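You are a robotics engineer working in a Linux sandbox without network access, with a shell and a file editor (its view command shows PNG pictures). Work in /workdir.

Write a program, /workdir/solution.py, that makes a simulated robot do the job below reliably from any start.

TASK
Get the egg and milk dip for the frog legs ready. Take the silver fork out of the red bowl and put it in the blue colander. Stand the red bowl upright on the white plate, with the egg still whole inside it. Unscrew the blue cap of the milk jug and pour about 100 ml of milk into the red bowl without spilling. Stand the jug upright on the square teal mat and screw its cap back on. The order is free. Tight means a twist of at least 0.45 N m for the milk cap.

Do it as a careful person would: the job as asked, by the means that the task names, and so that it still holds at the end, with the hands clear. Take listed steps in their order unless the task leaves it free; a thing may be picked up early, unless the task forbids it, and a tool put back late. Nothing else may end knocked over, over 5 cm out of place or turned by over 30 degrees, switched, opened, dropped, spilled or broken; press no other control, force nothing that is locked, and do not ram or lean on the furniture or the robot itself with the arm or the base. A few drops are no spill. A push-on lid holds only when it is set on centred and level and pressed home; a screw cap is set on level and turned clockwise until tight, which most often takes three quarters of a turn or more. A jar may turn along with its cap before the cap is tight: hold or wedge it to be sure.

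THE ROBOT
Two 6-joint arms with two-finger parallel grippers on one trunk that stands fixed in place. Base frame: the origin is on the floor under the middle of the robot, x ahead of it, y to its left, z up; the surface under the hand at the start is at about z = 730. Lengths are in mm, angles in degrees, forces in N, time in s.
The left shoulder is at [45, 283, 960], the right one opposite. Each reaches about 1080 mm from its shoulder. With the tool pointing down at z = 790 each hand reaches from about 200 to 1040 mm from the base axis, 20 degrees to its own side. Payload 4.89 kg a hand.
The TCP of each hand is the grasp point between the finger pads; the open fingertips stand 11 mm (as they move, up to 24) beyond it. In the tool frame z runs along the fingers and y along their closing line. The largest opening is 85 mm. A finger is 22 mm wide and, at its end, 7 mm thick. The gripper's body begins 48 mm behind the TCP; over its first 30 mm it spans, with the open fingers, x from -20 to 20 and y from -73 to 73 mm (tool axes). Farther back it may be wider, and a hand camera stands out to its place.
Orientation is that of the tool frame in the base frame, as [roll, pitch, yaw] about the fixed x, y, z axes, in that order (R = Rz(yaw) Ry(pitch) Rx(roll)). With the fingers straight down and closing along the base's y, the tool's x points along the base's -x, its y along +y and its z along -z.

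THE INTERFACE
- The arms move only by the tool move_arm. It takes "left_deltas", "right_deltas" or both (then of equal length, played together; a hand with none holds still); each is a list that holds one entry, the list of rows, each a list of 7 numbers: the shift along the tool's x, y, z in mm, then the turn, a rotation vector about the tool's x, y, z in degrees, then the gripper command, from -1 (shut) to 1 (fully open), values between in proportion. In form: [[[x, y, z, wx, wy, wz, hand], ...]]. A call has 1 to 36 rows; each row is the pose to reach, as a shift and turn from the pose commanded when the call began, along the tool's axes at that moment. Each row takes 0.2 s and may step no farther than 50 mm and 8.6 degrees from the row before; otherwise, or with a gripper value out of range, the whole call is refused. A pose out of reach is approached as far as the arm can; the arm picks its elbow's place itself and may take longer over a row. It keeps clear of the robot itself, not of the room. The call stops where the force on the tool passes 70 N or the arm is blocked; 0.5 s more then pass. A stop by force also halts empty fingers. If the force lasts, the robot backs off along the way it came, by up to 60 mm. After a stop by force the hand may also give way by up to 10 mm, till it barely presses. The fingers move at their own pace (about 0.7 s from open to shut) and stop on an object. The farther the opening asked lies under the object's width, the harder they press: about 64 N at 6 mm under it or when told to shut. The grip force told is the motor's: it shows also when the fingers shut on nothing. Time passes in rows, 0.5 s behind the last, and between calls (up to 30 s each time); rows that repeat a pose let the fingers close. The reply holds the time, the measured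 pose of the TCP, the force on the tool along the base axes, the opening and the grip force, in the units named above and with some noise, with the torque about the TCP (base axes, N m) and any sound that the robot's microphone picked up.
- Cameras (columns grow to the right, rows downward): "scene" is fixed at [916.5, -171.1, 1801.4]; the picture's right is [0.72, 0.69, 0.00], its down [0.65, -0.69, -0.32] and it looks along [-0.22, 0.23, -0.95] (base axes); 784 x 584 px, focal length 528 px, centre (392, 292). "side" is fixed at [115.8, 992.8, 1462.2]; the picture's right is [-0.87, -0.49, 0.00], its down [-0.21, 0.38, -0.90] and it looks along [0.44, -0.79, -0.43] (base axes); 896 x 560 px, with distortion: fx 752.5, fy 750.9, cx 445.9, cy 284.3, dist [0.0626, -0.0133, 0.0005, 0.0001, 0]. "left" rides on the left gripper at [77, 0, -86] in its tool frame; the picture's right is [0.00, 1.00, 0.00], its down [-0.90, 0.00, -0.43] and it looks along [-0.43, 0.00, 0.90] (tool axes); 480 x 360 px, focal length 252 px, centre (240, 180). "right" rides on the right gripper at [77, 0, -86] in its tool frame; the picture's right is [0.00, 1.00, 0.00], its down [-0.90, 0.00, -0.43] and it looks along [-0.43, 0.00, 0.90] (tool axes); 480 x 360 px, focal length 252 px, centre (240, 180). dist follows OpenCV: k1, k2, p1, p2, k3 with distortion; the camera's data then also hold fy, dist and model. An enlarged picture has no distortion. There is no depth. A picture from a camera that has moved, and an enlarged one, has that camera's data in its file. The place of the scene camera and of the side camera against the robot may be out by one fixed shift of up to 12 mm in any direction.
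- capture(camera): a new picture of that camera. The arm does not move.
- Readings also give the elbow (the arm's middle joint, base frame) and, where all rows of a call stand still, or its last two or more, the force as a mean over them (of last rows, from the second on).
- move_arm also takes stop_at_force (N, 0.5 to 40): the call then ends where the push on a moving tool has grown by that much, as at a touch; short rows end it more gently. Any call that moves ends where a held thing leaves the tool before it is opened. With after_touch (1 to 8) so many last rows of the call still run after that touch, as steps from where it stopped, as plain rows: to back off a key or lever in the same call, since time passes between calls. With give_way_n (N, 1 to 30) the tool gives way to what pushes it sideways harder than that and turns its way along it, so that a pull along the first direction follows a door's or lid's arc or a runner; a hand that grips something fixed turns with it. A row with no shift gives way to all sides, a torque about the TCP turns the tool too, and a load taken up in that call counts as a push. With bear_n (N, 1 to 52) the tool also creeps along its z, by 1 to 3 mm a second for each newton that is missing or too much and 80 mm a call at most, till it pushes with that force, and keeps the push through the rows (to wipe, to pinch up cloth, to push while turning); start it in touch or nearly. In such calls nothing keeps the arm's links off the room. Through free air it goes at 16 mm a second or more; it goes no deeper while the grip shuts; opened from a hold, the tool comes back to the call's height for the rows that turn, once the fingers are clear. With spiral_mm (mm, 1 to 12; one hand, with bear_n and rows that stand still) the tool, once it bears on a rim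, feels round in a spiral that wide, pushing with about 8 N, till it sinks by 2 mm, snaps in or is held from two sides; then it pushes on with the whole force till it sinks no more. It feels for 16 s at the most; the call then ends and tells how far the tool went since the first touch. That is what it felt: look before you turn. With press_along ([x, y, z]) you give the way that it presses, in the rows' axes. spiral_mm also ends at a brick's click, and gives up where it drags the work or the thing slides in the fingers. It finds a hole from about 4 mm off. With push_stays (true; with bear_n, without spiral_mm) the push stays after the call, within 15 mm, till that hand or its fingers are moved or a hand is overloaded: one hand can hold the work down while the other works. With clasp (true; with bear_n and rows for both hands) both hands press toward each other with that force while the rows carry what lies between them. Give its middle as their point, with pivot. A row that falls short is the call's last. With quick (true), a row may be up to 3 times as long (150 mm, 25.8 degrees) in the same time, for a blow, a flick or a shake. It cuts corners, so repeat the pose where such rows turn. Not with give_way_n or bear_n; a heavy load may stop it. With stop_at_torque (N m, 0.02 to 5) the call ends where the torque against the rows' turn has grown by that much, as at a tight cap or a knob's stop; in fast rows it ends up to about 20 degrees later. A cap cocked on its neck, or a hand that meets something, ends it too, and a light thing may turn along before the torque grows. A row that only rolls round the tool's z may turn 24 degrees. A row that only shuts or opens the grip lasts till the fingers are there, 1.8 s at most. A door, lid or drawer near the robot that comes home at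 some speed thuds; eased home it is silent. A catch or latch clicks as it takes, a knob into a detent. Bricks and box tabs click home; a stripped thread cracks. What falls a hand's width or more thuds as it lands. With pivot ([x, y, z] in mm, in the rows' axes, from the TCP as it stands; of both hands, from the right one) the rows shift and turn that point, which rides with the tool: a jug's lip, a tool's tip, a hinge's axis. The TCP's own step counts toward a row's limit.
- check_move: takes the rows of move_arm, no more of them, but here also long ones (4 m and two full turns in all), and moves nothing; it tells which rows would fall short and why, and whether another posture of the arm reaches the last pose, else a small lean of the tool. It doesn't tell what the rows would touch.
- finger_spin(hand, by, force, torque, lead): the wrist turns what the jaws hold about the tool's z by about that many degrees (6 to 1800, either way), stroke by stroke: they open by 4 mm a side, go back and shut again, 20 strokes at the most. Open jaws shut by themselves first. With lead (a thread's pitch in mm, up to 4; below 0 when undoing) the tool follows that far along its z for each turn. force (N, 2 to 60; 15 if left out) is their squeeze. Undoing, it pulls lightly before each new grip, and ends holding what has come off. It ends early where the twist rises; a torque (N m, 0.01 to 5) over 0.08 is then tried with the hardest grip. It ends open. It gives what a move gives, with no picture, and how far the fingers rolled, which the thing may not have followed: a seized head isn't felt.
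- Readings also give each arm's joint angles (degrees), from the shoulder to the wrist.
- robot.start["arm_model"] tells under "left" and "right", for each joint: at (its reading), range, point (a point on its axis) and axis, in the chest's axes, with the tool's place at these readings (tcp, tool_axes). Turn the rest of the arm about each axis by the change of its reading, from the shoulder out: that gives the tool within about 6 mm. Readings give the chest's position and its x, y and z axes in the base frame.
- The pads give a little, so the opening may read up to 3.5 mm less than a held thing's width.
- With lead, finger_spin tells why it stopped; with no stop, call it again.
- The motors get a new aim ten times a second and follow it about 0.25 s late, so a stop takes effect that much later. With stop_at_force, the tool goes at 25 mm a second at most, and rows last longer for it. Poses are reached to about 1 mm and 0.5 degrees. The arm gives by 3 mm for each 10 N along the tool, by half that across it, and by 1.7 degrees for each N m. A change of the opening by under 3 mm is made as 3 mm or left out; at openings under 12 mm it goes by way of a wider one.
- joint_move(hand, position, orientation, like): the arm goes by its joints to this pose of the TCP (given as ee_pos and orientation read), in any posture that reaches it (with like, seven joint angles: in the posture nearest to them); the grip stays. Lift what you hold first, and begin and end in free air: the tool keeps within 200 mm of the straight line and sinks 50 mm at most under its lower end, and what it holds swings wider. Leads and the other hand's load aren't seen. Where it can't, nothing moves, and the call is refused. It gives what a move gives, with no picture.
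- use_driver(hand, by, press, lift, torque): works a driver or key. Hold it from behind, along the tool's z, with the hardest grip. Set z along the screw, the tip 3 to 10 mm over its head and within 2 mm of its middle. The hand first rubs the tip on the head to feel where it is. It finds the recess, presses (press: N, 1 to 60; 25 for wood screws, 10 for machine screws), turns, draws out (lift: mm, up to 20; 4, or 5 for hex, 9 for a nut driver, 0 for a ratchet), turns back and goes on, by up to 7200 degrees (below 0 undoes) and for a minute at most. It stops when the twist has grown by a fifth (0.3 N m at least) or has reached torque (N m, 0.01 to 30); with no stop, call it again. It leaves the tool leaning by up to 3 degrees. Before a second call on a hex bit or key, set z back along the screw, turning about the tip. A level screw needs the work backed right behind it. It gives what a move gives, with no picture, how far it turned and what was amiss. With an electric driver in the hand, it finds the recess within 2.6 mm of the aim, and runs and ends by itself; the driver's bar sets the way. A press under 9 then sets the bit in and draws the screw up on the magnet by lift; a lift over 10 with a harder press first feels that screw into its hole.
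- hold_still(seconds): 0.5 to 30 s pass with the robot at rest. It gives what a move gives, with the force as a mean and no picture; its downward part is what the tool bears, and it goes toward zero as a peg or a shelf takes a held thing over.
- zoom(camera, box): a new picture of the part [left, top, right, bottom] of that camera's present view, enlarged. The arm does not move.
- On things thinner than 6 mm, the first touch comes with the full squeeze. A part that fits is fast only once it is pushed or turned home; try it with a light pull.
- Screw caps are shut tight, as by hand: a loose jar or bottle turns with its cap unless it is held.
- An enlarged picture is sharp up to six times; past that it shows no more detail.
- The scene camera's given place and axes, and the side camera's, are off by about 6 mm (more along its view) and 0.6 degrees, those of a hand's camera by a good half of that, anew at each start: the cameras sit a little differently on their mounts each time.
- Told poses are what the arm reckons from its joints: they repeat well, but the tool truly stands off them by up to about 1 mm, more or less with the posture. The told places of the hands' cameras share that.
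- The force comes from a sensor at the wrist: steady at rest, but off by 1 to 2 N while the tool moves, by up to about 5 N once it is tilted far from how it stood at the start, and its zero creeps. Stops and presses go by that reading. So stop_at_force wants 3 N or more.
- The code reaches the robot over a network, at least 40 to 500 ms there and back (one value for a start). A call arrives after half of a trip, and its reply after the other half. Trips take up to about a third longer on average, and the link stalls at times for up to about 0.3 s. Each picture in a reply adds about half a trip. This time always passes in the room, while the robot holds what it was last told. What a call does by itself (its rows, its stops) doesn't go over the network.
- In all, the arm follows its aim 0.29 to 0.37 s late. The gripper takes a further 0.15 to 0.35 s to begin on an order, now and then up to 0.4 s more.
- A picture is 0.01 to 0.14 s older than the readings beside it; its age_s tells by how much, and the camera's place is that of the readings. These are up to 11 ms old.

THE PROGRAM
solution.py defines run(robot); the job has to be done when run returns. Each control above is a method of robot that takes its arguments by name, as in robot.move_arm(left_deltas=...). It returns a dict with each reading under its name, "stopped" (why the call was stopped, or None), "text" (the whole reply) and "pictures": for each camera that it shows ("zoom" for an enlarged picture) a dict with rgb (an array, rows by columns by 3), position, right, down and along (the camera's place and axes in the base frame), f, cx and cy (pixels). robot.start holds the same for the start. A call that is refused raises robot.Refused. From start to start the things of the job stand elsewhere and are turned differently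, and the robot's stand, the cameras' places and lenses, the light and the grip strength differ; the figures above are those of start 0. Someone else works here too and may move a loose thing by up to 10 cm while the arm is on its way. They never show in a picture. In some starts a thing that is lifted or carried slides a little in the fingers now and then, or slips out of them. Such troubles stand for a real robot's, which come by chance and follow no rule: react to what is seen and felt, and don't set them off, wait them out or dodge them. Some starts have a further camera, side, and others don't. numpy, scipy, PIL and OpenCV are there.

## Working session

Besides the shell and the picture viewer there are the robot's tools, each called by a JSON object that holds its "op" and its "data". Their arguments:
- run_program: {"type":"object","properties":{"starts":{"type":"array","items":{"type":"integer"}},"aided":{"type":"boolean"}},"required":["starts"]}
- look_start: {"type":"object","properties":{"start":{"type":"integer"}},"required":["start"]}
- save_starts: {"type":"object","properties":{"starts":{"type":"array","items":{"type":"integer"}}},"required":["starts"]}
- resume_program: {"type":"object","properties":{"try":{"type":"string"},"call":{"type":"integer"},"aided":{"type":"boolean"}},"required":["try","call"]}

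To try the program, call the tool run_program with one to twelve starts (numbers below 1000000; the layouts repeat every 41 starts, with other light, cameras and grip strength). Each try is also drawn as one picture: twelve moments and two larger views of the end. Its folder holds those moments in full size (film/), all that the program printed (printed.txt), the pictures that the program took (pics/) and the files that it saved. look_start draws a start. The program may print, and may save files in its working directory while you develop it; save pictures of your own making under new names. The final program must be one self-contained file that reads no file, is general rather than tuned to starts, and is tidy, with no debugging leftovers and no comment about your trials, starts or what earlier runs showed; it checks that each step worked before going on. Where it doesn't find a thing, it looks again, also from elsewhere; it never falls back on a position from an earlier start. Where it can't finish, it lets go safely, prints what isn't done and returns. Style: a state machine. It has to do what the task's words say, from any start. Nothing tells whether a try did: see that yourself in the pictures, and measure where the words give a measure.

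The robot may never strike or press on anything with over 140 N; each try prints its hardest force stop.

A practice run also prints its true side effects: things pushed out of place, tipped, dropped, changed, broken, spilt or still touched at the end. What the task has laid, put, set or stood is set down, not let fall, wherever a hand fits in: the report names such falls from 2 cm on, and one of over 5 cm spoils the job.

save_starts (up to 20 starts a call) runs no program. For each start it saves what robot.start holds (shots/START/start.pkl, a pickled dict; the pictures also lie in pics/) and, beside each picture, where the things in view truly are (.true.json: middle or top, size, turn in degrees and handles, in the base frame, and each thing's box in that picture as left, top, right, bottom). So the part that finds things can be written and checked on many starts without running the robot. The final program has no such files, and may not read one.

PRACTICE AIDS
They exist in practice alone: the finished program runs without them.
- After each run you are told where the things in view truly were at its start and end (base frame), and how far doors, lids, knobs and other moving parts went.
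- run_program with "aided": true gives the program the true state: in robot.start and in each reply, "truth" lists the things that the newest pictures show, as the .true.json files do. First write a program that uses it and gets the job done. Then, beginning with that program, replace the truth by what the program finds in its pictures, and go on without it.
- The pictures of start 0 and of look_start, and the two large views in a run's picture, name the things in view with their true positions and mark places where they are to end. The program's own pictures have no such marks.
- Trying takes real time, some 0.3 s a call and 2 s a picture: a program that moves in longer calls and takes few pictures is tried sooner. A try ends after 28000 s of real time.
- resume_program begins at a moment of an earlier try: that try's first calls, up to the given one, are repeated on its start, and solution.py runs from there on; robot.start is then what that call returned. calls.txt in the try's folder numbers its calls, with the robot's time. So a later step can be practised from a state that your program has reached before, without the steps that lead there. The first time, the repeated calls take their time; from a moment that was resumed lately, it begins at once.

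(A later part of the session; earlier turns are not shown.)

```bash
cd /workdir/dev; ls; wc -l src/*; cat src/10_head.py src/20_view.py src/30_shapes.py
```

```text
build.py
common.py
dry.py
e1.py
e2.py
e3.py
e4.py
e5.py
e6.py
e7.py
lib0.py
sh
sh.py
sol.py
src
t1.py
t10.py
t11.py
t12.py
t13.py
t2.py
t3.py
t4.py
t5.py
t6.py
t7.py
t8.py
t9.py
x1.py
   96 src/10_head.py
   95 src/20_view.py
  147 src/30_shapes.py
   72 src/40_parts.py
  286 src/50_arm.py
  131 src/60_cell.py
  492 src/70_job.py
 1319 total
"""Egg and milk dip: bowl onto the plate, fork into the colander, milk into the bowl.

A state machine for the two-armed robot. Lengths are in mm and angles in degrees.
Things are found by fitting their known shapes to the pictures; the milk is
measured by its level on the bowl's wall.
"""
import math
from collections import Counter
from contextlib import suppress
from dataclasses import dataclass
from enum import Enum, auto

import cv2
import numpy as np
from scipy.optimize import least_squares
from scipy.spatial.transform import Rotation

TABLE = 730.0
UP = np.array([0.0, 0.0, 1.0])


# ---------------------------------------------------------------- geometry

def unit(v):
    v = np.asarray(v, float)
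    return v / np.linalg.norm(v, axis=-1, keepdims=True)


def heading(degrees):
    """Level unit vector (or vectors) at that bearing."""
    a = np.radians(degrees)
    return np.stack([np.cos(a), np.sin(a), np.zeros_like(a)], -1)


def bearing(v):
    return math.degrees(math.atan2(v[1], v[0]))


def wrap(degrees):
    return (degrees + 180.0) % 360.0 - 180.0


def apart(a, b):
    """Distance of two points as seen from above."""
    return math.hypot(a[0] - b[0], a[1] - b[1])


def at_height(p, z):
    return np.array([p[0], p[1], z], float)


def turn(axis, degrees):
    return Rotation.from_rotvec(unit(axis) * math.radians(degrees)).as_matrix()


def tool(yaw, pitch=90.0, roll=0.0):
    """Tool axes: fingers along the bearing yaw, pitch below level; at roll 0 the camera is underneath."""
    return turn(UP, yaw) @ turn([0, 1, 0], pitch - 90) @ np.diag([-1.0, 1, -1]) @ turn(UP, roll)


@dataclass
class Pose:
    p: np.ndarray
    R: np.ndarray

    def __matmul__(self, other):
        if isinstance(other, Pose):
            return Pose(self.p + self.R @ other.p, self.R @ other.R)
        return self.p + np.asarray(other, float) @ self.R.T

    @property
    def yaw(self):
        return bearing(self.R[:, 0])

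    def inverse(self):
        return Pose(-self.R.T @ self.p, self.R.T)

    def moved(self, shift):
        return Pose(self.p + shift, self.R)

    def back(self, distance):
        return self.moved(-distance * self.R[:, 2])

    def toward(self, other, t):
        w = Rotation.from_matrix(self.R.T @ other.R).as_rotvec()
        return Pose(self.p + t * (other.p - self.p), self.R @ Rotation.from_rotvec(t * w).as_matrix())

    def gap(self, other):
        """Distance and angle to another pose."""
        return np.linalg.norm(other.p - self.p), math.degrees(Rotation.from_matrix(self.R.T @ other.R).magnitude())



def slanted(point, yaw, tilt=0.0):
    """A pose whose x points along that bearing and rises by tilt."""
    return Pose(point, turn(UP, yaw) @ turn([0, 1, 0], -tilt))

# ---------------------------------------------------------------- pictures

class View:
    """A picture with its camera."""

    def __init__(self, picture):
        self.rgb = np.asarray(picture["rgb"], np.float32)
        self.height, self.width = self.rgb.shape[:2]
        self.f = float(picture["f"])
        self.centre = np.array([picture["cx"], picture["cy"]], float) - 0.5
        u, _, vt = np.linalg.svd(np.column_stack([picture["right"], picture["down"], picture["along"]]))
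        self.pose = Pose(np.array(picture["position"], float), u @ vt)
        self.maps = {}

    def project(self, points):
        local = (np.asarray(points, float) - self.pose.p) @ self.pose.R
        return self.centre + self.f * local[..., :2] / np.maximum(local[..., 2:], 1.0)

    def on_plane(self, pixels, z):
        """Where the rays through these pixels meet the level plane at height z."""
        xy = (np.asarray(pixels, float) - self.centre) / self.f
        rays = np.concatenate([xy, np.ones_like(xy[..., :1])], -1) @ self.pose.R.T
        return self.pose.p + rays * (z - self.pose.p[2]) / np.minimum(rays[..., 2:], -1e-6)

    def scale(self, point):
        """Pixels per mm at that point."""
        return self.f / max((point - self.pose.p) @ self.pose.R[:, 2], 1.0)

    def shows(self, pixels, margin=0):
        return ((pixels >= margin) & (pixels <= np.array([self.width, self.height]) - 1 - margin)).all(-1)

    def map(self, colour):
        """How much each pixel has of that colour."""
        if colour not in self.maps:
            self.maps[colour] = colour(cv2.GaussianBlur(self.rgb, (0, 0), 0.8)).astype(np.float32)
        return self.maps[colour]

    def sample(self, colour, pixels):
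        flat = np.clip(pixels, -9, 9999).astype(np.float32).reshape(-1, pixels.shape[-2], 2)
        values = cv2.remap(self.map(colour), flat, None, cv2.INTER_LINEAR, borderMode=cv2.BORDER_REPLICATE)
        return values.reshape(pixels.shape[:-1] + values.shape[2:])

    def from_above(self, colour, grid):
        """That colour's map at a grid of points in the room, and where the picture covers the grid."""
        pixels = self.project(grid).astype(np.float32)
        return cv2.remap(self.map(colour), pixels, None, cv2.INTER_LINEAR), self.shows(pixels)


def shares(rgb):
    return np.moveaxis(rgb / (rgb.sum(-1, keepdims=True) + 25), -1, 0)


def red(rgb):
    excess = rgb[..., 0] - rgb[..., 1:].max(-1)
    return np.clip(np.minimum((excess / (rgb.sum(-1) + 25) - 0.1) / 0.22, excess / 100), 0, 1)


def blue(rgb):
    r, _, b = shares(rgb)
    return np.clip((b - r - 0.02) / 0.22, 0, 1)


def deep_blue(rgb):
    _, g, b = shares(rgb)
    return np.clip((b - g - 0.06) / 0.3, 0, 1)


def teal(rgb):
    r, g, b = shares(rgb)
    return np.clip((g - np.maximum(r, b - 0.06) - 0.01) / 0.12, 0, 1)


def white(rgb):
    r, _, b = shares(rgb)
    least = rgb.min(-1)
    return np.clip((least / max(np.percentile(least, 99), 1) - 0.4) / 0.5, 0, 1) * np.clip((0.1 + r - b) / 0.04, 0, 1)


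def dark(rgb):
    grey = cv2.morphologyEx(rgb.mean(-1), cv2.MORPH_OPEN, np.ones((5, 5)))
    return np.clip(1.4 - 1.5 * grey / max(np.percentile(grey, 95), 1), 0, 1)


def milky(rgb):
    return np.clip(rgb[..., 1] / (rgb[..., 0] + 10), 0, 1)


def plain(rgb):
    return rgb / 255


def level_grid(low, high, z, step):
    x, y = np.meshgrid(np.arange(low[0], high[0], step), np.arange(low[1], high[1], step), indexing="ij")
    return np.stack([x, y, np.full_like(x, z)], -1)


# ---------------------------------------------------------------- finding things by their outline

def rounded(angles, squareness):
    """Radius of a rounded unit square at these angles; at squareness 2 it is a circle."""
    return np.linalg.norm(heading(angles), ord=squareness, axis=-1) ** -1.0


def sections(profile, squareness=2, count=240):
    """Closed level curves through a profile of (radius, height)."""
    angles = np.linspace(0, 360, count, endpoint=False)
    curve = heading(angles) * rounded(angles, squareness)[:, None]
    marks = np.arange(0, len(profile) - 0.9, 0.25)
    radii, heights = (np.interp(marks, range(len(profile)), values) for values in zip(*profile))
    return [r * curve + z * UP for r, z in zip(radii, heights)]


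class Shape:
    """An upright thing as level cross-sections round its foot; the first one is what shows best from above."""

    def __init__(self, name, colour, curves, squareness=2):
        self.name, self.colour, self.squareness = name, colour, squareness
        self.points = np.concatenate(curves)
        self.sides = unit(np.concatenate([np.roll(c, -1, axis=0) - np.roll(c, 1, axis=0) for c in curves]))
        self.radius, _, self.top = self.points[0]

    def outline(self, view, foot, yaw=0.0):
        """Points of the outline in this view, relative to the foot, and their outward normals in the picture."""
        R = turn(UP, yaw)
        spokes = view.project(foot + self.points @ R.T)
        spokes -= spokes.mean(0)
        sector = np.floor(np.arctan2(spokes[:, 1], spokes[:, 0]) * 45 / math.pi)
        order = np.lexsort((np.linalg.norm(spokes, axis=1), sector))
        outermost = order[np.append(np.diff(sector[order]) > 0, True)]
        points, sides = self.points[outermost] @ R.T, self.sides[outermost] @ R.T
        normals = unit(view.project(foot + points + 0.1 * sides) - view.project(foot + points) + 1e-9)[:, ::-1] * [1, -1]
        return points, normals * np.sign(np.sum(normals * spokes[outermost], 1))[:, None]


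def jug_curves():
    """The jug with its handle along x: a rounded square with one corner cut away behind the handle's bar."""
    profile = [(19, 248), (19, 227), (28.5, 212), (43, 199), (47, 175), (48.5, 140), (48.5, 120), (48.5, 8)]
    curves = [curve @ turn(UP, 45).T for curve in sections(profile, 4, 120)]
    for curve in curves:
        curve[:, 0] = np.minimum(curve[:, 0], np.interp(curve[0, 2], (134, 152), (62, 21)))
    return curves + [point + sections([(BAR_RADIUS, 0)], count=24)[0] for point in BAR]


BAR_RADIUS = 7.7
BAR = np.array([[np.interp(h, (135, 155, 190, 200, 208, 215), (48, 51, 50, 46, 40, 28)), 0, h] for h in range(140, 216, 3)])
BOWL = Shape("red bowl", red, sections([(68.5, 76), (68, 66), (66.3, 63), (62, 12.5), (52, 6)]))
COLANDER = Shape("blue colander", blue, sections([(117, 100), (118.5, 92), (107, 87), (95, 41), (79, 23), (61, 5)]))
PLATE = Shape("white plate", white, sections([(99.6, 24)]))
MAT = Shape("teal mat", teal, sections([(62.5, 3)], 24), 24)
FORK = Shape("silver fork", plain, [np.array([[12.0, 8, 0], [-70, 5, 0], [-155, 11, 0], [-155, -11, 0], [-70, -5, 0], [12, -8, 0]])])
JUG = Shape("milk jug", white, jug_curves(), 4)
CAP = Shape("jug's cap", deep_blue, sections([(21.5, 250.5), (21.5, 236)]))
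MOUTH = Shape("jug's mouth", dark, sections([(16.5, 248)]))


@dataclass
class Sighting:
    foot: np.ndarray
    yaw: float = 0.0
    score: float = 0.0


def edges(view, colour, pixels, normals, reach):
    """Along each normal, within reach: where the colour falls off (or the plain picture changes) most, and by how much."""
    step = max(0.4, reach / 24)
    offsets = np.arange(-reach - 4 * step, reach + 4.5 * step, step)
    profile = view.sample(colour, pixels[:, None] + normals[:, None] * offsets[:, None])
    fall = profile[:, :-6] - profile[:, 6:]
    if colour is plain:
        fall = 1.5 * np.linalg.norm(fall, axis=-1)
    best = 1 + np.argmax(fall[:, 1:-1] * (1 - 0.3 * (offsets[4:-4] / reach) ** 2), axis=1)
    a, b, c = (fall[np.arange(len(pixels)), best + k] for k in (-1, 0, 1))
    fine = np.clip((c - a) / np.maximum(2 * (2 * b - a - c), 1e-6), -1, 1)
    return offsets[best + 3] + fine * step, np.maximum(b, 0) * view.shows(pixels, 2)


def fit(view, shape, foot, yaw=0.0, reach=12.0):
    """Pulls the shape's outline onto the edges in the picture, from up to reach mm away."""
    foot = np.array(foot, float)
    for share, colour in ((1.0, shape.colour), (0.6, shape.colour), (0.3, shape.colour), (0.15, plain), (0.1, plain)):
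        points, normals = shape.outline(view, foot, yaw)
        pixels = view.project(foot + points)
        span = max(2.5, reach * share * view.scale(foot + points[0]))
        offset, strength = edges(view, colour, pixels, normals, span)
        ways = [*np.eye(3), np.cross(UP, points) * (shape.squareness > 2) * math.radians(1)]
        slopes = np.column_stack([np.sum((view.project(foot + points + way) - pixels) * normals, 1) for way in ways])
        step = np.zeros(4)
        for _ in range(5):
            weight = np.minimum(strength, 0.4) / (1 + ((offset - slopes @ step) / (0.3 * span)) ** 2)
            step = np.linalg.solve(slopes.T @ (slopes * weight[:, None]) + 0.02 * np.eye(4), slopes.T @ (offset * weight))
        foot, yaw = foot + np.clip(step[:3], -3 * reach, 3 * reach), yaw + step[3]
    near = np.abs(offset - slopes @ step) < max(1.0, 0.02 * shape.radius * view.scale(foot))
    inside = view.sample(shape.colour, pixels - normals * max(2.0, 3.0 * view.scale(foot)))
    return Sighting(foot, yaw, float(np.mean(near * np.minimum(strength / 0.15, 1) * np.minimum(inside / 0.4, 1))))


def grounded(view, shape, seen, heights):
    """The sighting slid along its line of sight into that range of heights; it is void if its size belies that."""
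    top = seen.foot + shape.top * UP
    slid = view.on_plane(view.project(top), np.clip(seen.foot[2], min(heights), max(heights)) + shape.top)
    leeway = 0.05 + 0.7 / (shape.radius * view.scale(top))
    sized = np.linalg.norm(slid - top) < leeway * np.linalg.norm(top - view.pose.p)
    return Sighting(slid - shape.top * UP, seen.yaw, seen.score * sized)


def find(view, shape, heights, near=None, within=170.0):
    """The best match of the shape with its foot at or between these heights, round near or over the whole table."""
    step = shape.radius / 14
    reach = within + shape.radius
    low, high = ((150, -750), (1200, 750)) if near is None else (near[:2] - reach, near[:2] + reach)
    x, y = np.mgrid[-24:25, -24:25] * step
    peaks = []
    for z in heights:
        grid = level_grid(low, high, z + shape.top, step)
        colour, seen = view.from_above(shape.colour, grid)
        for yaw in (np.arange(0.0, 90.0, 15.0) if shape.squareness > 2 else [0.0]):
            size = np.hypot(x, y) / shape.radius / rounded(np.degrees(np.arctan2(y, x)) - yaw, shape.squareness)
            inner, outer = (size > 0.72) & (size < 0.98), (size > 1.02) & (size < 1.2)
            match = cv2.filter2D(colour * seen, -1, inner / inner.sum() - outer / outer.sum(), borderType=cv2.BORDER_CONSTANT)
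            tips = np.argwhere((match == cv2.dilate(match, np.ones((15, 15)))) & (match > 0.12))
            peaks += [(match[i, j], grid[i, j] - shape.top * UP, yaw) for i, j in tips]
    peaks.sort(key=lambda peak: -peak[0])
    found = [grounded(view, shape, fit(view, shape, foot, yaw, max(0.2 * shape.radius, 6)), heights) for _, foot, yaw in peaks[:6]]
    return max(found, key=lambda seen: seen.score, default=Sighting(np.zeros(3)))


def calibrate(views, points, z):
    """A hand camera's mount, from where one point at height z seemed to be from several sides; the point; the misfit."""
    seemed = np.array([view.pose.inverse() @ point for view, point in zip(views, points)])

    def mount(values):
        return Pose(values[:3], Rotation.from_rotvec(values[3:6], degrees=True).as_matrix())

    def misfit(values):
        seen = np.array([(view.pose @ mount(values)).inverse() @ at_height(values[6:], z) for view in views])
        return np.column_stack([(seen / seen[:, 2:] * seemed[:, 2:] - seemed)[:, :2], (seen - seemed)[:, 2] / 3])

    start = np.append(np.zeros(6), np.mean(points, axis=0)[:2])
    spread = np.array([3.0, 3.0, 5.0, 0.35, 0.35, 0.35])
    values = least_squares(lambda v: np.append(misfit(v) / 0.5, v[:6] / spread), start).x
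    return mount(values), at_height(values[6:], z), np.abs(misfit(values)).max()
```

```bash
cd /workdir/dev; cat src/40_parts.py src/50_arm.py
```

```text
# ---------------------------------------------------------------- the jug's handle, the fork, the egg and the milk

FORK_TILT = 34.0


def handle_bearing(view, foot):
    """Which way the jug's handle points, by the jug's outline and the two edges of the handle's bar; None if unclear."""
    scale = view.scale(foot + 180 * UP)

    def edged(points, normals, full):
        offset, strength = edges(view, plain, view.project(foot + points), normals, 3 * scale)
        return np.minimum(strength / full, 1) / (1 + (offset / scale / 2) ** 2)

    def score(yaw):
        bar = BAR @ turn(UP, yaw).T
        across = BAR_RADIUS * unit(np.cross(np.gradient(bar, axis=0), foot + bar - view.pose.p))
        normals = unit(view.project(foot + bar + across) - view.project(foot + bar))
        sides = np.minimum(edged(bar + across, normals, 0.08), edged(bar - across, normals, 0.08))
        return edged(*JUG.outline(view, foot, yaw), 0.25).mean() + 0.5 * sides.mean()

    yaws = np.arange(-180.0, 180.0, 2.0)
    scores = np.array([score(yaw) for yaw in yaws])
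    best = yaws[np.argmax(scores)]
    return best if scores.max() > 0.08 + scores[np.abs(wrap(yaws - best)) > 25].max() else None


def fork_along(view, colour, points, bearings, tilt):
    """Of the lines that run down from these points, the one on which the fork's handle hides that colour; or None."""
    outward = heading(bearings) * math.cos(math.radians(tilt)) + UP * math.sin(math.radians(tilt))
    middle = points[:, None] - outward[:, None] * np.linspace(5, 50, 16)[:, None]
    seen = np.array([view.sample(colour, view.project(middle + offset * heading(bearings + 90)[:, None]))
                     for offset in (-10, 10, -3.5, 0, 3.5)])
    scores = np.mean(seen[:2].min(0) - seen[2:].max(0), axis=1)
    if scores.max() < 0.3:
        return None
    best = scores > 0.9 * scores.max()
    best &= np.linalg.norm(points - points[np.argmax(scores)], axis=1) < 10
    return slanted(points[best].mean(0), bearing(outward[best].mean(0)), tilt)


def fork_in_bowl(view, bowl):
    """The fork's pose where it leans on the bowl's rim, with x toward the end of its handle; or None."""
    rim, skew = (grid.ravel() for grid in np.meshgrid(np.arange(0.0, 360.0, 1.5), np.arange(-40.0, 41.0, 4.0)))
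    return fork_along(view, red, bowl + 67 * heading(rim) + 79 * UP, rim + skew, FORK_TILT)


def fork_in_colander(view, colander):
    out, rim, skew = (grid.ravel() for grid in np.meshgrid((45.0, 70.0), np.arange(0.0, 360.0, 3.0), np.arange(-45.0, 46.0, 5.0)))
    return fork_along(view, blue, colander + out[:, None] * heading(rim) + 35 * UP, rim + skew, 0.0)


def egg_in_bowl(view, bowl):
    """Where the egg lies in the bowl, seen from above before there is milk; or None."""
    grid = level_grid(bowl - 62, bowl + 62, bowl[2] + 27, 2.0)
    pale = (view.from_above(milky, grid)[0] > 0.55) & (np.linalg.norm(grid[..., :2] - bowl[:2], axis=-1) < 60)
    depth = 2.0 * cv2.distanceTransform(pale.astype(np.uint8), cv2.DIST_L2, 3)
    return grid[np.unravel_index(np.argmax(depth), depth.shape)] if depth.max() > 14 else None


def milk_level(view, bowl):
    """How high over the bowl's foot the milk stands on the far wall; 0 where there is no pool."""
    far = heading(bearing(bowl - view.pose.p) + np.arange(-56.0, 57.0, 2.0))[:, None]
    heights = np.arange(45.0, -4.0, -0.2)
    wall = np.interp(heights, (5, 76), (53.5, 64.5))[:, None] * far + heights[:, None] * UP
    pale = view.sample(milky, view.project(bowl + wall))
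    rise = pale[:, 10:] - pale[:, :-10]
    pooled = np.minimum.accumulate(cv2.blur(pale, (15, 1))[:, ::-1], axis=1)[:, ::-1][:, 10:] > 0.4
    at = np.argmax(rise * pooled, axis=1)
    levels = np.where((rise * pooled).max(1) > 0.2, heights[at + 5], 0.0)
    return float(np.percentile(levels, 40))


# ---------------------------------------------------------------- the arms

SAME = Pose(np.zeros(3), np.eye(3))
CAMERA = Pose(np.array([77.0, 0.0, -86.0]), turn([0, 1, 0], -25.46) @ turn(UP, 90))
JOINT_RANGE = np.array([(-170, 170), (-95, 112), (12, 164), (-66, 273), (15, 165), (-175, 175)])
CRUISE = 1090.0


class Trouble(Exception):
    """A step went wrong; looking again and retrying may mend it."""


def posture(side, pose):
    """Joint angles, and balls (x, y, z, radius) from the elbow to the fingers; None where the pose is out of reach."""
    x, y, z = pose.R.T
    shoulder, hand = np.array([60.0, 420.0 * side, 960.0]), pose.p - 242 * z
    if apart(hand, shoulder) < 170:
        return None
    swing = bearing(hand - shoulder) + side * math.degrees(math.asin(134 / apart(hand, shoulder)))
    ahead, inward = heading(swing), -side * heading(swing + 90)
    lean = math.atan2(-z @ ahead, -z[2])
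    link = math.cos(lean) * ahead - math.sin(lean) * UP
    wrist = hand - 100 * link - 134 * inward
    out, high = (wrist - shoulder) @ ahead, wrist[2] - shoulder[2]
    cosine = (out ** 2 + high ** 2 - 425 ** 2 - 392 ** 2) / (2 * 425 * 392)
    if abs(cosine) > 1:
        return None
    bend = math.acos(cosine)
    lift = math.atan2(out, high) - math.atan2(392 * math.sin(bend), 425 + 392 * cosine)
    roll = -side * math.atan2(x @ np.cross(link, z), -x @ link)
    joints = np.array([-side * swing, *np.degrees([lift, bend, lift + bend - lean, math.acos(np.clip(z @ inward, -1, 1)), roll])])
    elbow = shoulder + 425 * (math.sin(lift) * ahead + math.cos(lift) * UP)
    parts = [(shoulder + 138 * inward, elbow + 138 * inward, 60, 7), (elbow, wrist, 52, 8), (wrist, wrist + 190 * inward, 48, 5),
             (hand - 100 * link, hand + 20 * link, 48, 4), (hand - 20 * z, pose.p - 100 * z, 44, 5),
             (pose.p - 60 * z - 45 * y, pose.p - 60 * z + 45 * y, 26, 3), (pose @ CAMERA.p, pose @ CAMERA.p - 15 * z, 28, 2),
             (pose.p - 20 * z, pose.p, 22, 2)]
    return joints, np.concatenate([np.column_stack([np.linspace(a, b, n), np.full(n, r)]) for a, b, r, n in parts])


def between(balls, others):
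    """The narrowest gap between two sets of balls."""
    return np.min(np.linalg.norm(balls[:, None, :3] - others[:, :3], axis=2) - balls[:, 3:] - others[:, 3])


def beside(balls, foot, radius, height):
    """The narrowest gap between the balls and an upright cylinder."""
    gaps = np.array([np.linalg.norm(balls[:, :2] - foot[:2], axis=1) - radius, balls[:, 2] - foot[2] - height])
    return np.min(np.linalg.norm(np.maximum(gaps, 0), axis=0) + np.minimum(gaps.max(0), 0) - balls[:, 3])


def aimed(target, yaw, pitch, distance):
    """The tool pose from which the camera sees the target clear of the fingers, along that bearing and pitch."""
    sight = tool(yaw, pitch)
    R = sight @ turn([0, 1, 0], 8.0)
    return Pose(target - distance * sight[:, 2] - R @ CAMERA.p, R)


def line(start, goal, spin=0.0):
    """The straight way between two poses as a function of 0..1, with a further spin about the tool's z."""
    return lambda t: start.toward(goal, t) @ Pose(np.zeros(3), turn(UP, spin * t))


def through(poses):
    """The way through these poses, straight from each to the next."""
    def way(t):
        leg = min(int(t * (len(poses) - 1)), len(poses) - 2)
        return poses[leg].toward(poses[leg + 1], t * (len(poses) - 1) - leg)
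    return way


def steps(way, count=13):
    return [way(t) for t in np.linspace(0, 1, count)]


class Link:
    """The robot's controls, keeping the newest readings."""

    def __init__(self, robot):
        self.robot = robot
        self.readings = dict(robot.start)

    def call(self, control, **arguments):
        try:
            reply = getattr(self.robot, control)(**arguments)
        except self.robot.Refused as refusal:
            raise Trouble(f"{control} was refused: {refusal}") from refusal
        self.readings.update(reply)
        return reply

    def wait(self, seconds):
        self.call("hold_still", seconds=seconds)


class Camera:
    """A camera; mount is its true place relative to the told one."""

    def __init__(self, link, name):
        self.link, self.name = link, name
        self.mount = SAME
        self.whole = self.look()

    def placed(self, told):
        return told @ self.mount

    def view(self, picture):
        view = View(picture)
        view.pose = self.placed(view.pose)
        return view

    def look(self):
        return self.view(self.link.call("capture", camera=self.name)["pictures"][self.name])

    def zoom(self, point, radius):
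        """An enlarged picture of what lies within radius of the point."""
        size = np.array([self.whole.width, self.whole.height])
        half = size / 2 * np.clip(2 * radius * self.whole.scale(point) / size[1], 1 / 6, 1)
        middle = np.clip(self.whole.project(point), half, size - half)
        box = np.round([*(middle - half), *(middle + half)]).astype(int).tolist()
        return self.view(self.link.call("zoom", camera=self.name, box=box)["pictures"]["zoom"])


class Arm(Camera):
    """An arm with its gripper and its camera; side is 1 on the left and -1 on the right."""

    def __init__(self, link, name, side):
        super().__init__(link, name)
        self.side = side
        self.opening = self.width
        self.load = None
        self.load_width = 0.0
        self.grasp = self.taken_from = SAME

    @property
    def pose(self):
        readings = self.link.readings
        return Pose(np.array(readings[self.name + "_ee_pos"], float),
                    Rotation.from_euler("xyz", readings[self.name + "_orientation"], degrees=True).as_matrix())

    @property
    def width(self):
        return self.link.readings[self.name + "_grip_width"]

    @property
    def rest(self):
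        return Pose(np.array([360.0, 520.0 * self.side, 1170.0]), tool(30.0 * self.side))

    def facing(self, point):
        """The bearing along which the arm reaches that point with a straight wrist."""
        out = point[:2] - [60.0, 420.0 * self.side]
        return bearing(out) + self.side * math.degrees(math.asin(134 / max(np.linalg.norm(out), 200)))

    def placed(self, told):
        return Pose(self.pose.p, told.R @ CAMERA.R.T) @ CAMERA @ self.mount

    def zoom(self, point, radius):
        self.whole.pose = self.pose @ CAMERA @ self.mount
        return super().zoom(point, radius)

    def play(self, poses, **options):
        """One call through these poses; tells why it stopped, if it did."""
        here = self.pose.inverse()
        moves = [here @ pose for pose in poses]
        hand = float(np.clip(self.opening / 42.5 - 1, -1, 1))
        rows = [[*move.p.tolist(), *Rotation.from_matrix(move.R).as_rotvec(degrees=True).tolist(), hand] for move in moves]
        stopped = self.link.call("move_arm", **{self.name + "_deltas": [rows]}, **options)["stopped"]
        if self.load is not None and not self.holds():
            raise Trouble(f"the {self.load.name} slipped out of the fingers")
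        return stopped

    def follow(self, way, speed=200.0):
        """Moves along a way, easing in and out, at up to speed mm/s and a sixth as many degrees a second."""
        marks, poses = np.linspace(0, 1, 41), steps(way, 41)
        gaps = np.array([a.gap(b) for a, b in zip(poses, poses[1:])])
        effort = np.append(0, np.cumsum(np.maximum(gaps[:, 0], 6 * gaps[:, 1]) / (0.2 * speed) + 1e-9))
        calls = math.ceil(effort[-1] / 22)
        t = np.linspace(0, 1, math.ceil(1.5 * effort[-1] / calls) + 2)[1:]
        for call in range(calls):
            shares = np.interp((call + t * t * (3 - 2 * t)) / calls * effort[-1], effort, marks)
            stopped = self.play([way(share) for share in (*shares, shares[-1])])
            if stopped:
                raise Trouble(f"the {self.name} arm was stopped: {stopped}")

    def go(self, goal, speed=200.0, spin=0.0):
        self.follow(line(self.pose, goal, spin), speed)
        distance, angle = self.pose.gap(goal)
        if distance > 8 or angle > 4:
            raise Trouble(f"the {self.name} arm fell short by {distance:.0f} mm and {angle:.0f} degrees")

    def feel(self, goal, force, step=3.0):
        """Moves slowly toward the goal till something pushes back; tells how far short of it that was."""
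        rows = int(np.clip(self.pose.gap(goal)[0] / step, 2, 36))
        stopped = self.play(steps(line(self.pose, goal), rows + 1)[1:], stop_at_force=force)
        return self.pose.gap(goal)[0] if stopped else 0.0

    def reach(self, goal):
        """Brings the open fingers round what they are to take, gently over the last stretch."""
        self.go(goal.back(55.0), 100.0)
        if self.feel(goal, 5.0, 4.0) > 4:
            raise Trouble("the fingers met something on their way in")

    def grip(self, opening):
        self.opening = opening
        self.play([self.pose] * 3)

    def take(self, shape, place, width):
        """Shuts on the thing at that place, which is to be that wide between the fingers."""
        self.grip(0.0)
        if abs(self.width - width) > 2 + 0.1 * width:
            raise Trouble(f"the fingers shut to {self.width:.0f} mm and missed the {shape.name}")
        self.load, self.load_width = shape, self.width
        self.grasp, self.taken_from = self.pose.inverse() @ place, place

    def holds(self):
        return self.load is not None and self.width > 0.7 * self.load_width - 1

    @property
    def place(self):
        """The load's pose."""
        return self.pose @ self.grasp

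    def putting(self, place):
        """The tool pose that brings the load to that place."""
        return place @ self.grasp.inverse()

    def regard(self, camera, shape):
        """Looks with that camera how the load sits in the fingers, in case it has slid."""
        place = self.place
        seen = fit(camera.zoom(place.p + shape.top * UP, 1.5 * shape.radius), shape, place.p, reach=15.0)
        if seen.score > 0.4:
            self.grasp = self.pose.inverse() @ Pose(seen.foot, place.R)

    def lower(self, place, force):
        """Sets the load down at that place by touch; tells how much higher than expected it came to rest."""
        self.go(self.putting(place.moved(28 * UP)), 80.0)
        self.feel(self.putting(place.moved(-10 * UP)), force, 2.0)
        return self.place.p[2] - place.p[2]

    def spin(self, **options):
        """Turns what is between the jaws stroke by stroke; tells why that ended and how far the fingers rolled."""
        reply = self.link.call("finger_spin", hand=self.name, **options)
        self.opening = self.width
        return reply["stopped"] or "no stop", abs(reply["fingers rolled"])

    def let_go(self, opening):
        self.load = None
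        self.grip(opening)

    def balls(self, pose):
        """The arm with its load as balls, in that pose."""
        found = posture(self.side, pose)
        balls = found[1] if found else np.append(pose.p, 100.0)[None]
        if self.load is None:
            return balls
        points = (pose @ self.grasp) @ self.load.points[::len(self.load.points) // 150 + 1]
        return np.vstack([balls, np.column_stack([points, np.zeros(len(points))])])

    def slack(self, poses):
        """The least that any joint has left to its limit on a way through these poses, in degrees."""
        postures = [posture(self.side, pose) for pose in poses]
        if any(found is None for found in postures):
            return -math.inf
        joints = np.array([found[0] for found in postures])
        if np.abs(np.diff(joints, axis=0)).max(initial=0) > 150:
            return -math.inf
        return np.minimum(joints - JOINT_RANGE[:, 0], JOINT_RANGE[:, 1] - joints).min()

    def travel(self, goal, speed=200.0, height=CRUISE):
        """Goes up to that height, across, and down to the goal."""
        if max(self.pose.gap(goal)) < 1.5:
            return
        start, end = self.raised(self.pose, height), self.raised(goal, height)
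        spins = (0.0,) if self.load in (BOWL, JUG) else (0.0, 360.0, -360.0)
        spin = max(spins, key=lambda extra: min(self.slack(steps(line(start, end, extra))), 3.0))
        if start.gap(self.pose)[0] > 5:
            self.go(start, speed)
        self.go(end, speed, spin)
        if end.gap(goal)[0] > 1:
            self.go(goal, speed)

    def raised(self, pose, height):
        """The pose at that height at least, drawn in toward the shoulder as far as the reach demands."""
        high = pose.moved(max(height - pose.p[2], 0) * UP)
        inward = unit([60.0 - pose.p[0], 420.0 * self.side - pose.p[1], 0.0])
        return next((high.moved(d * inward) for d in range(0, 100, 10) if self.slack([high.moved(d * inward)]) > 0), high)
```

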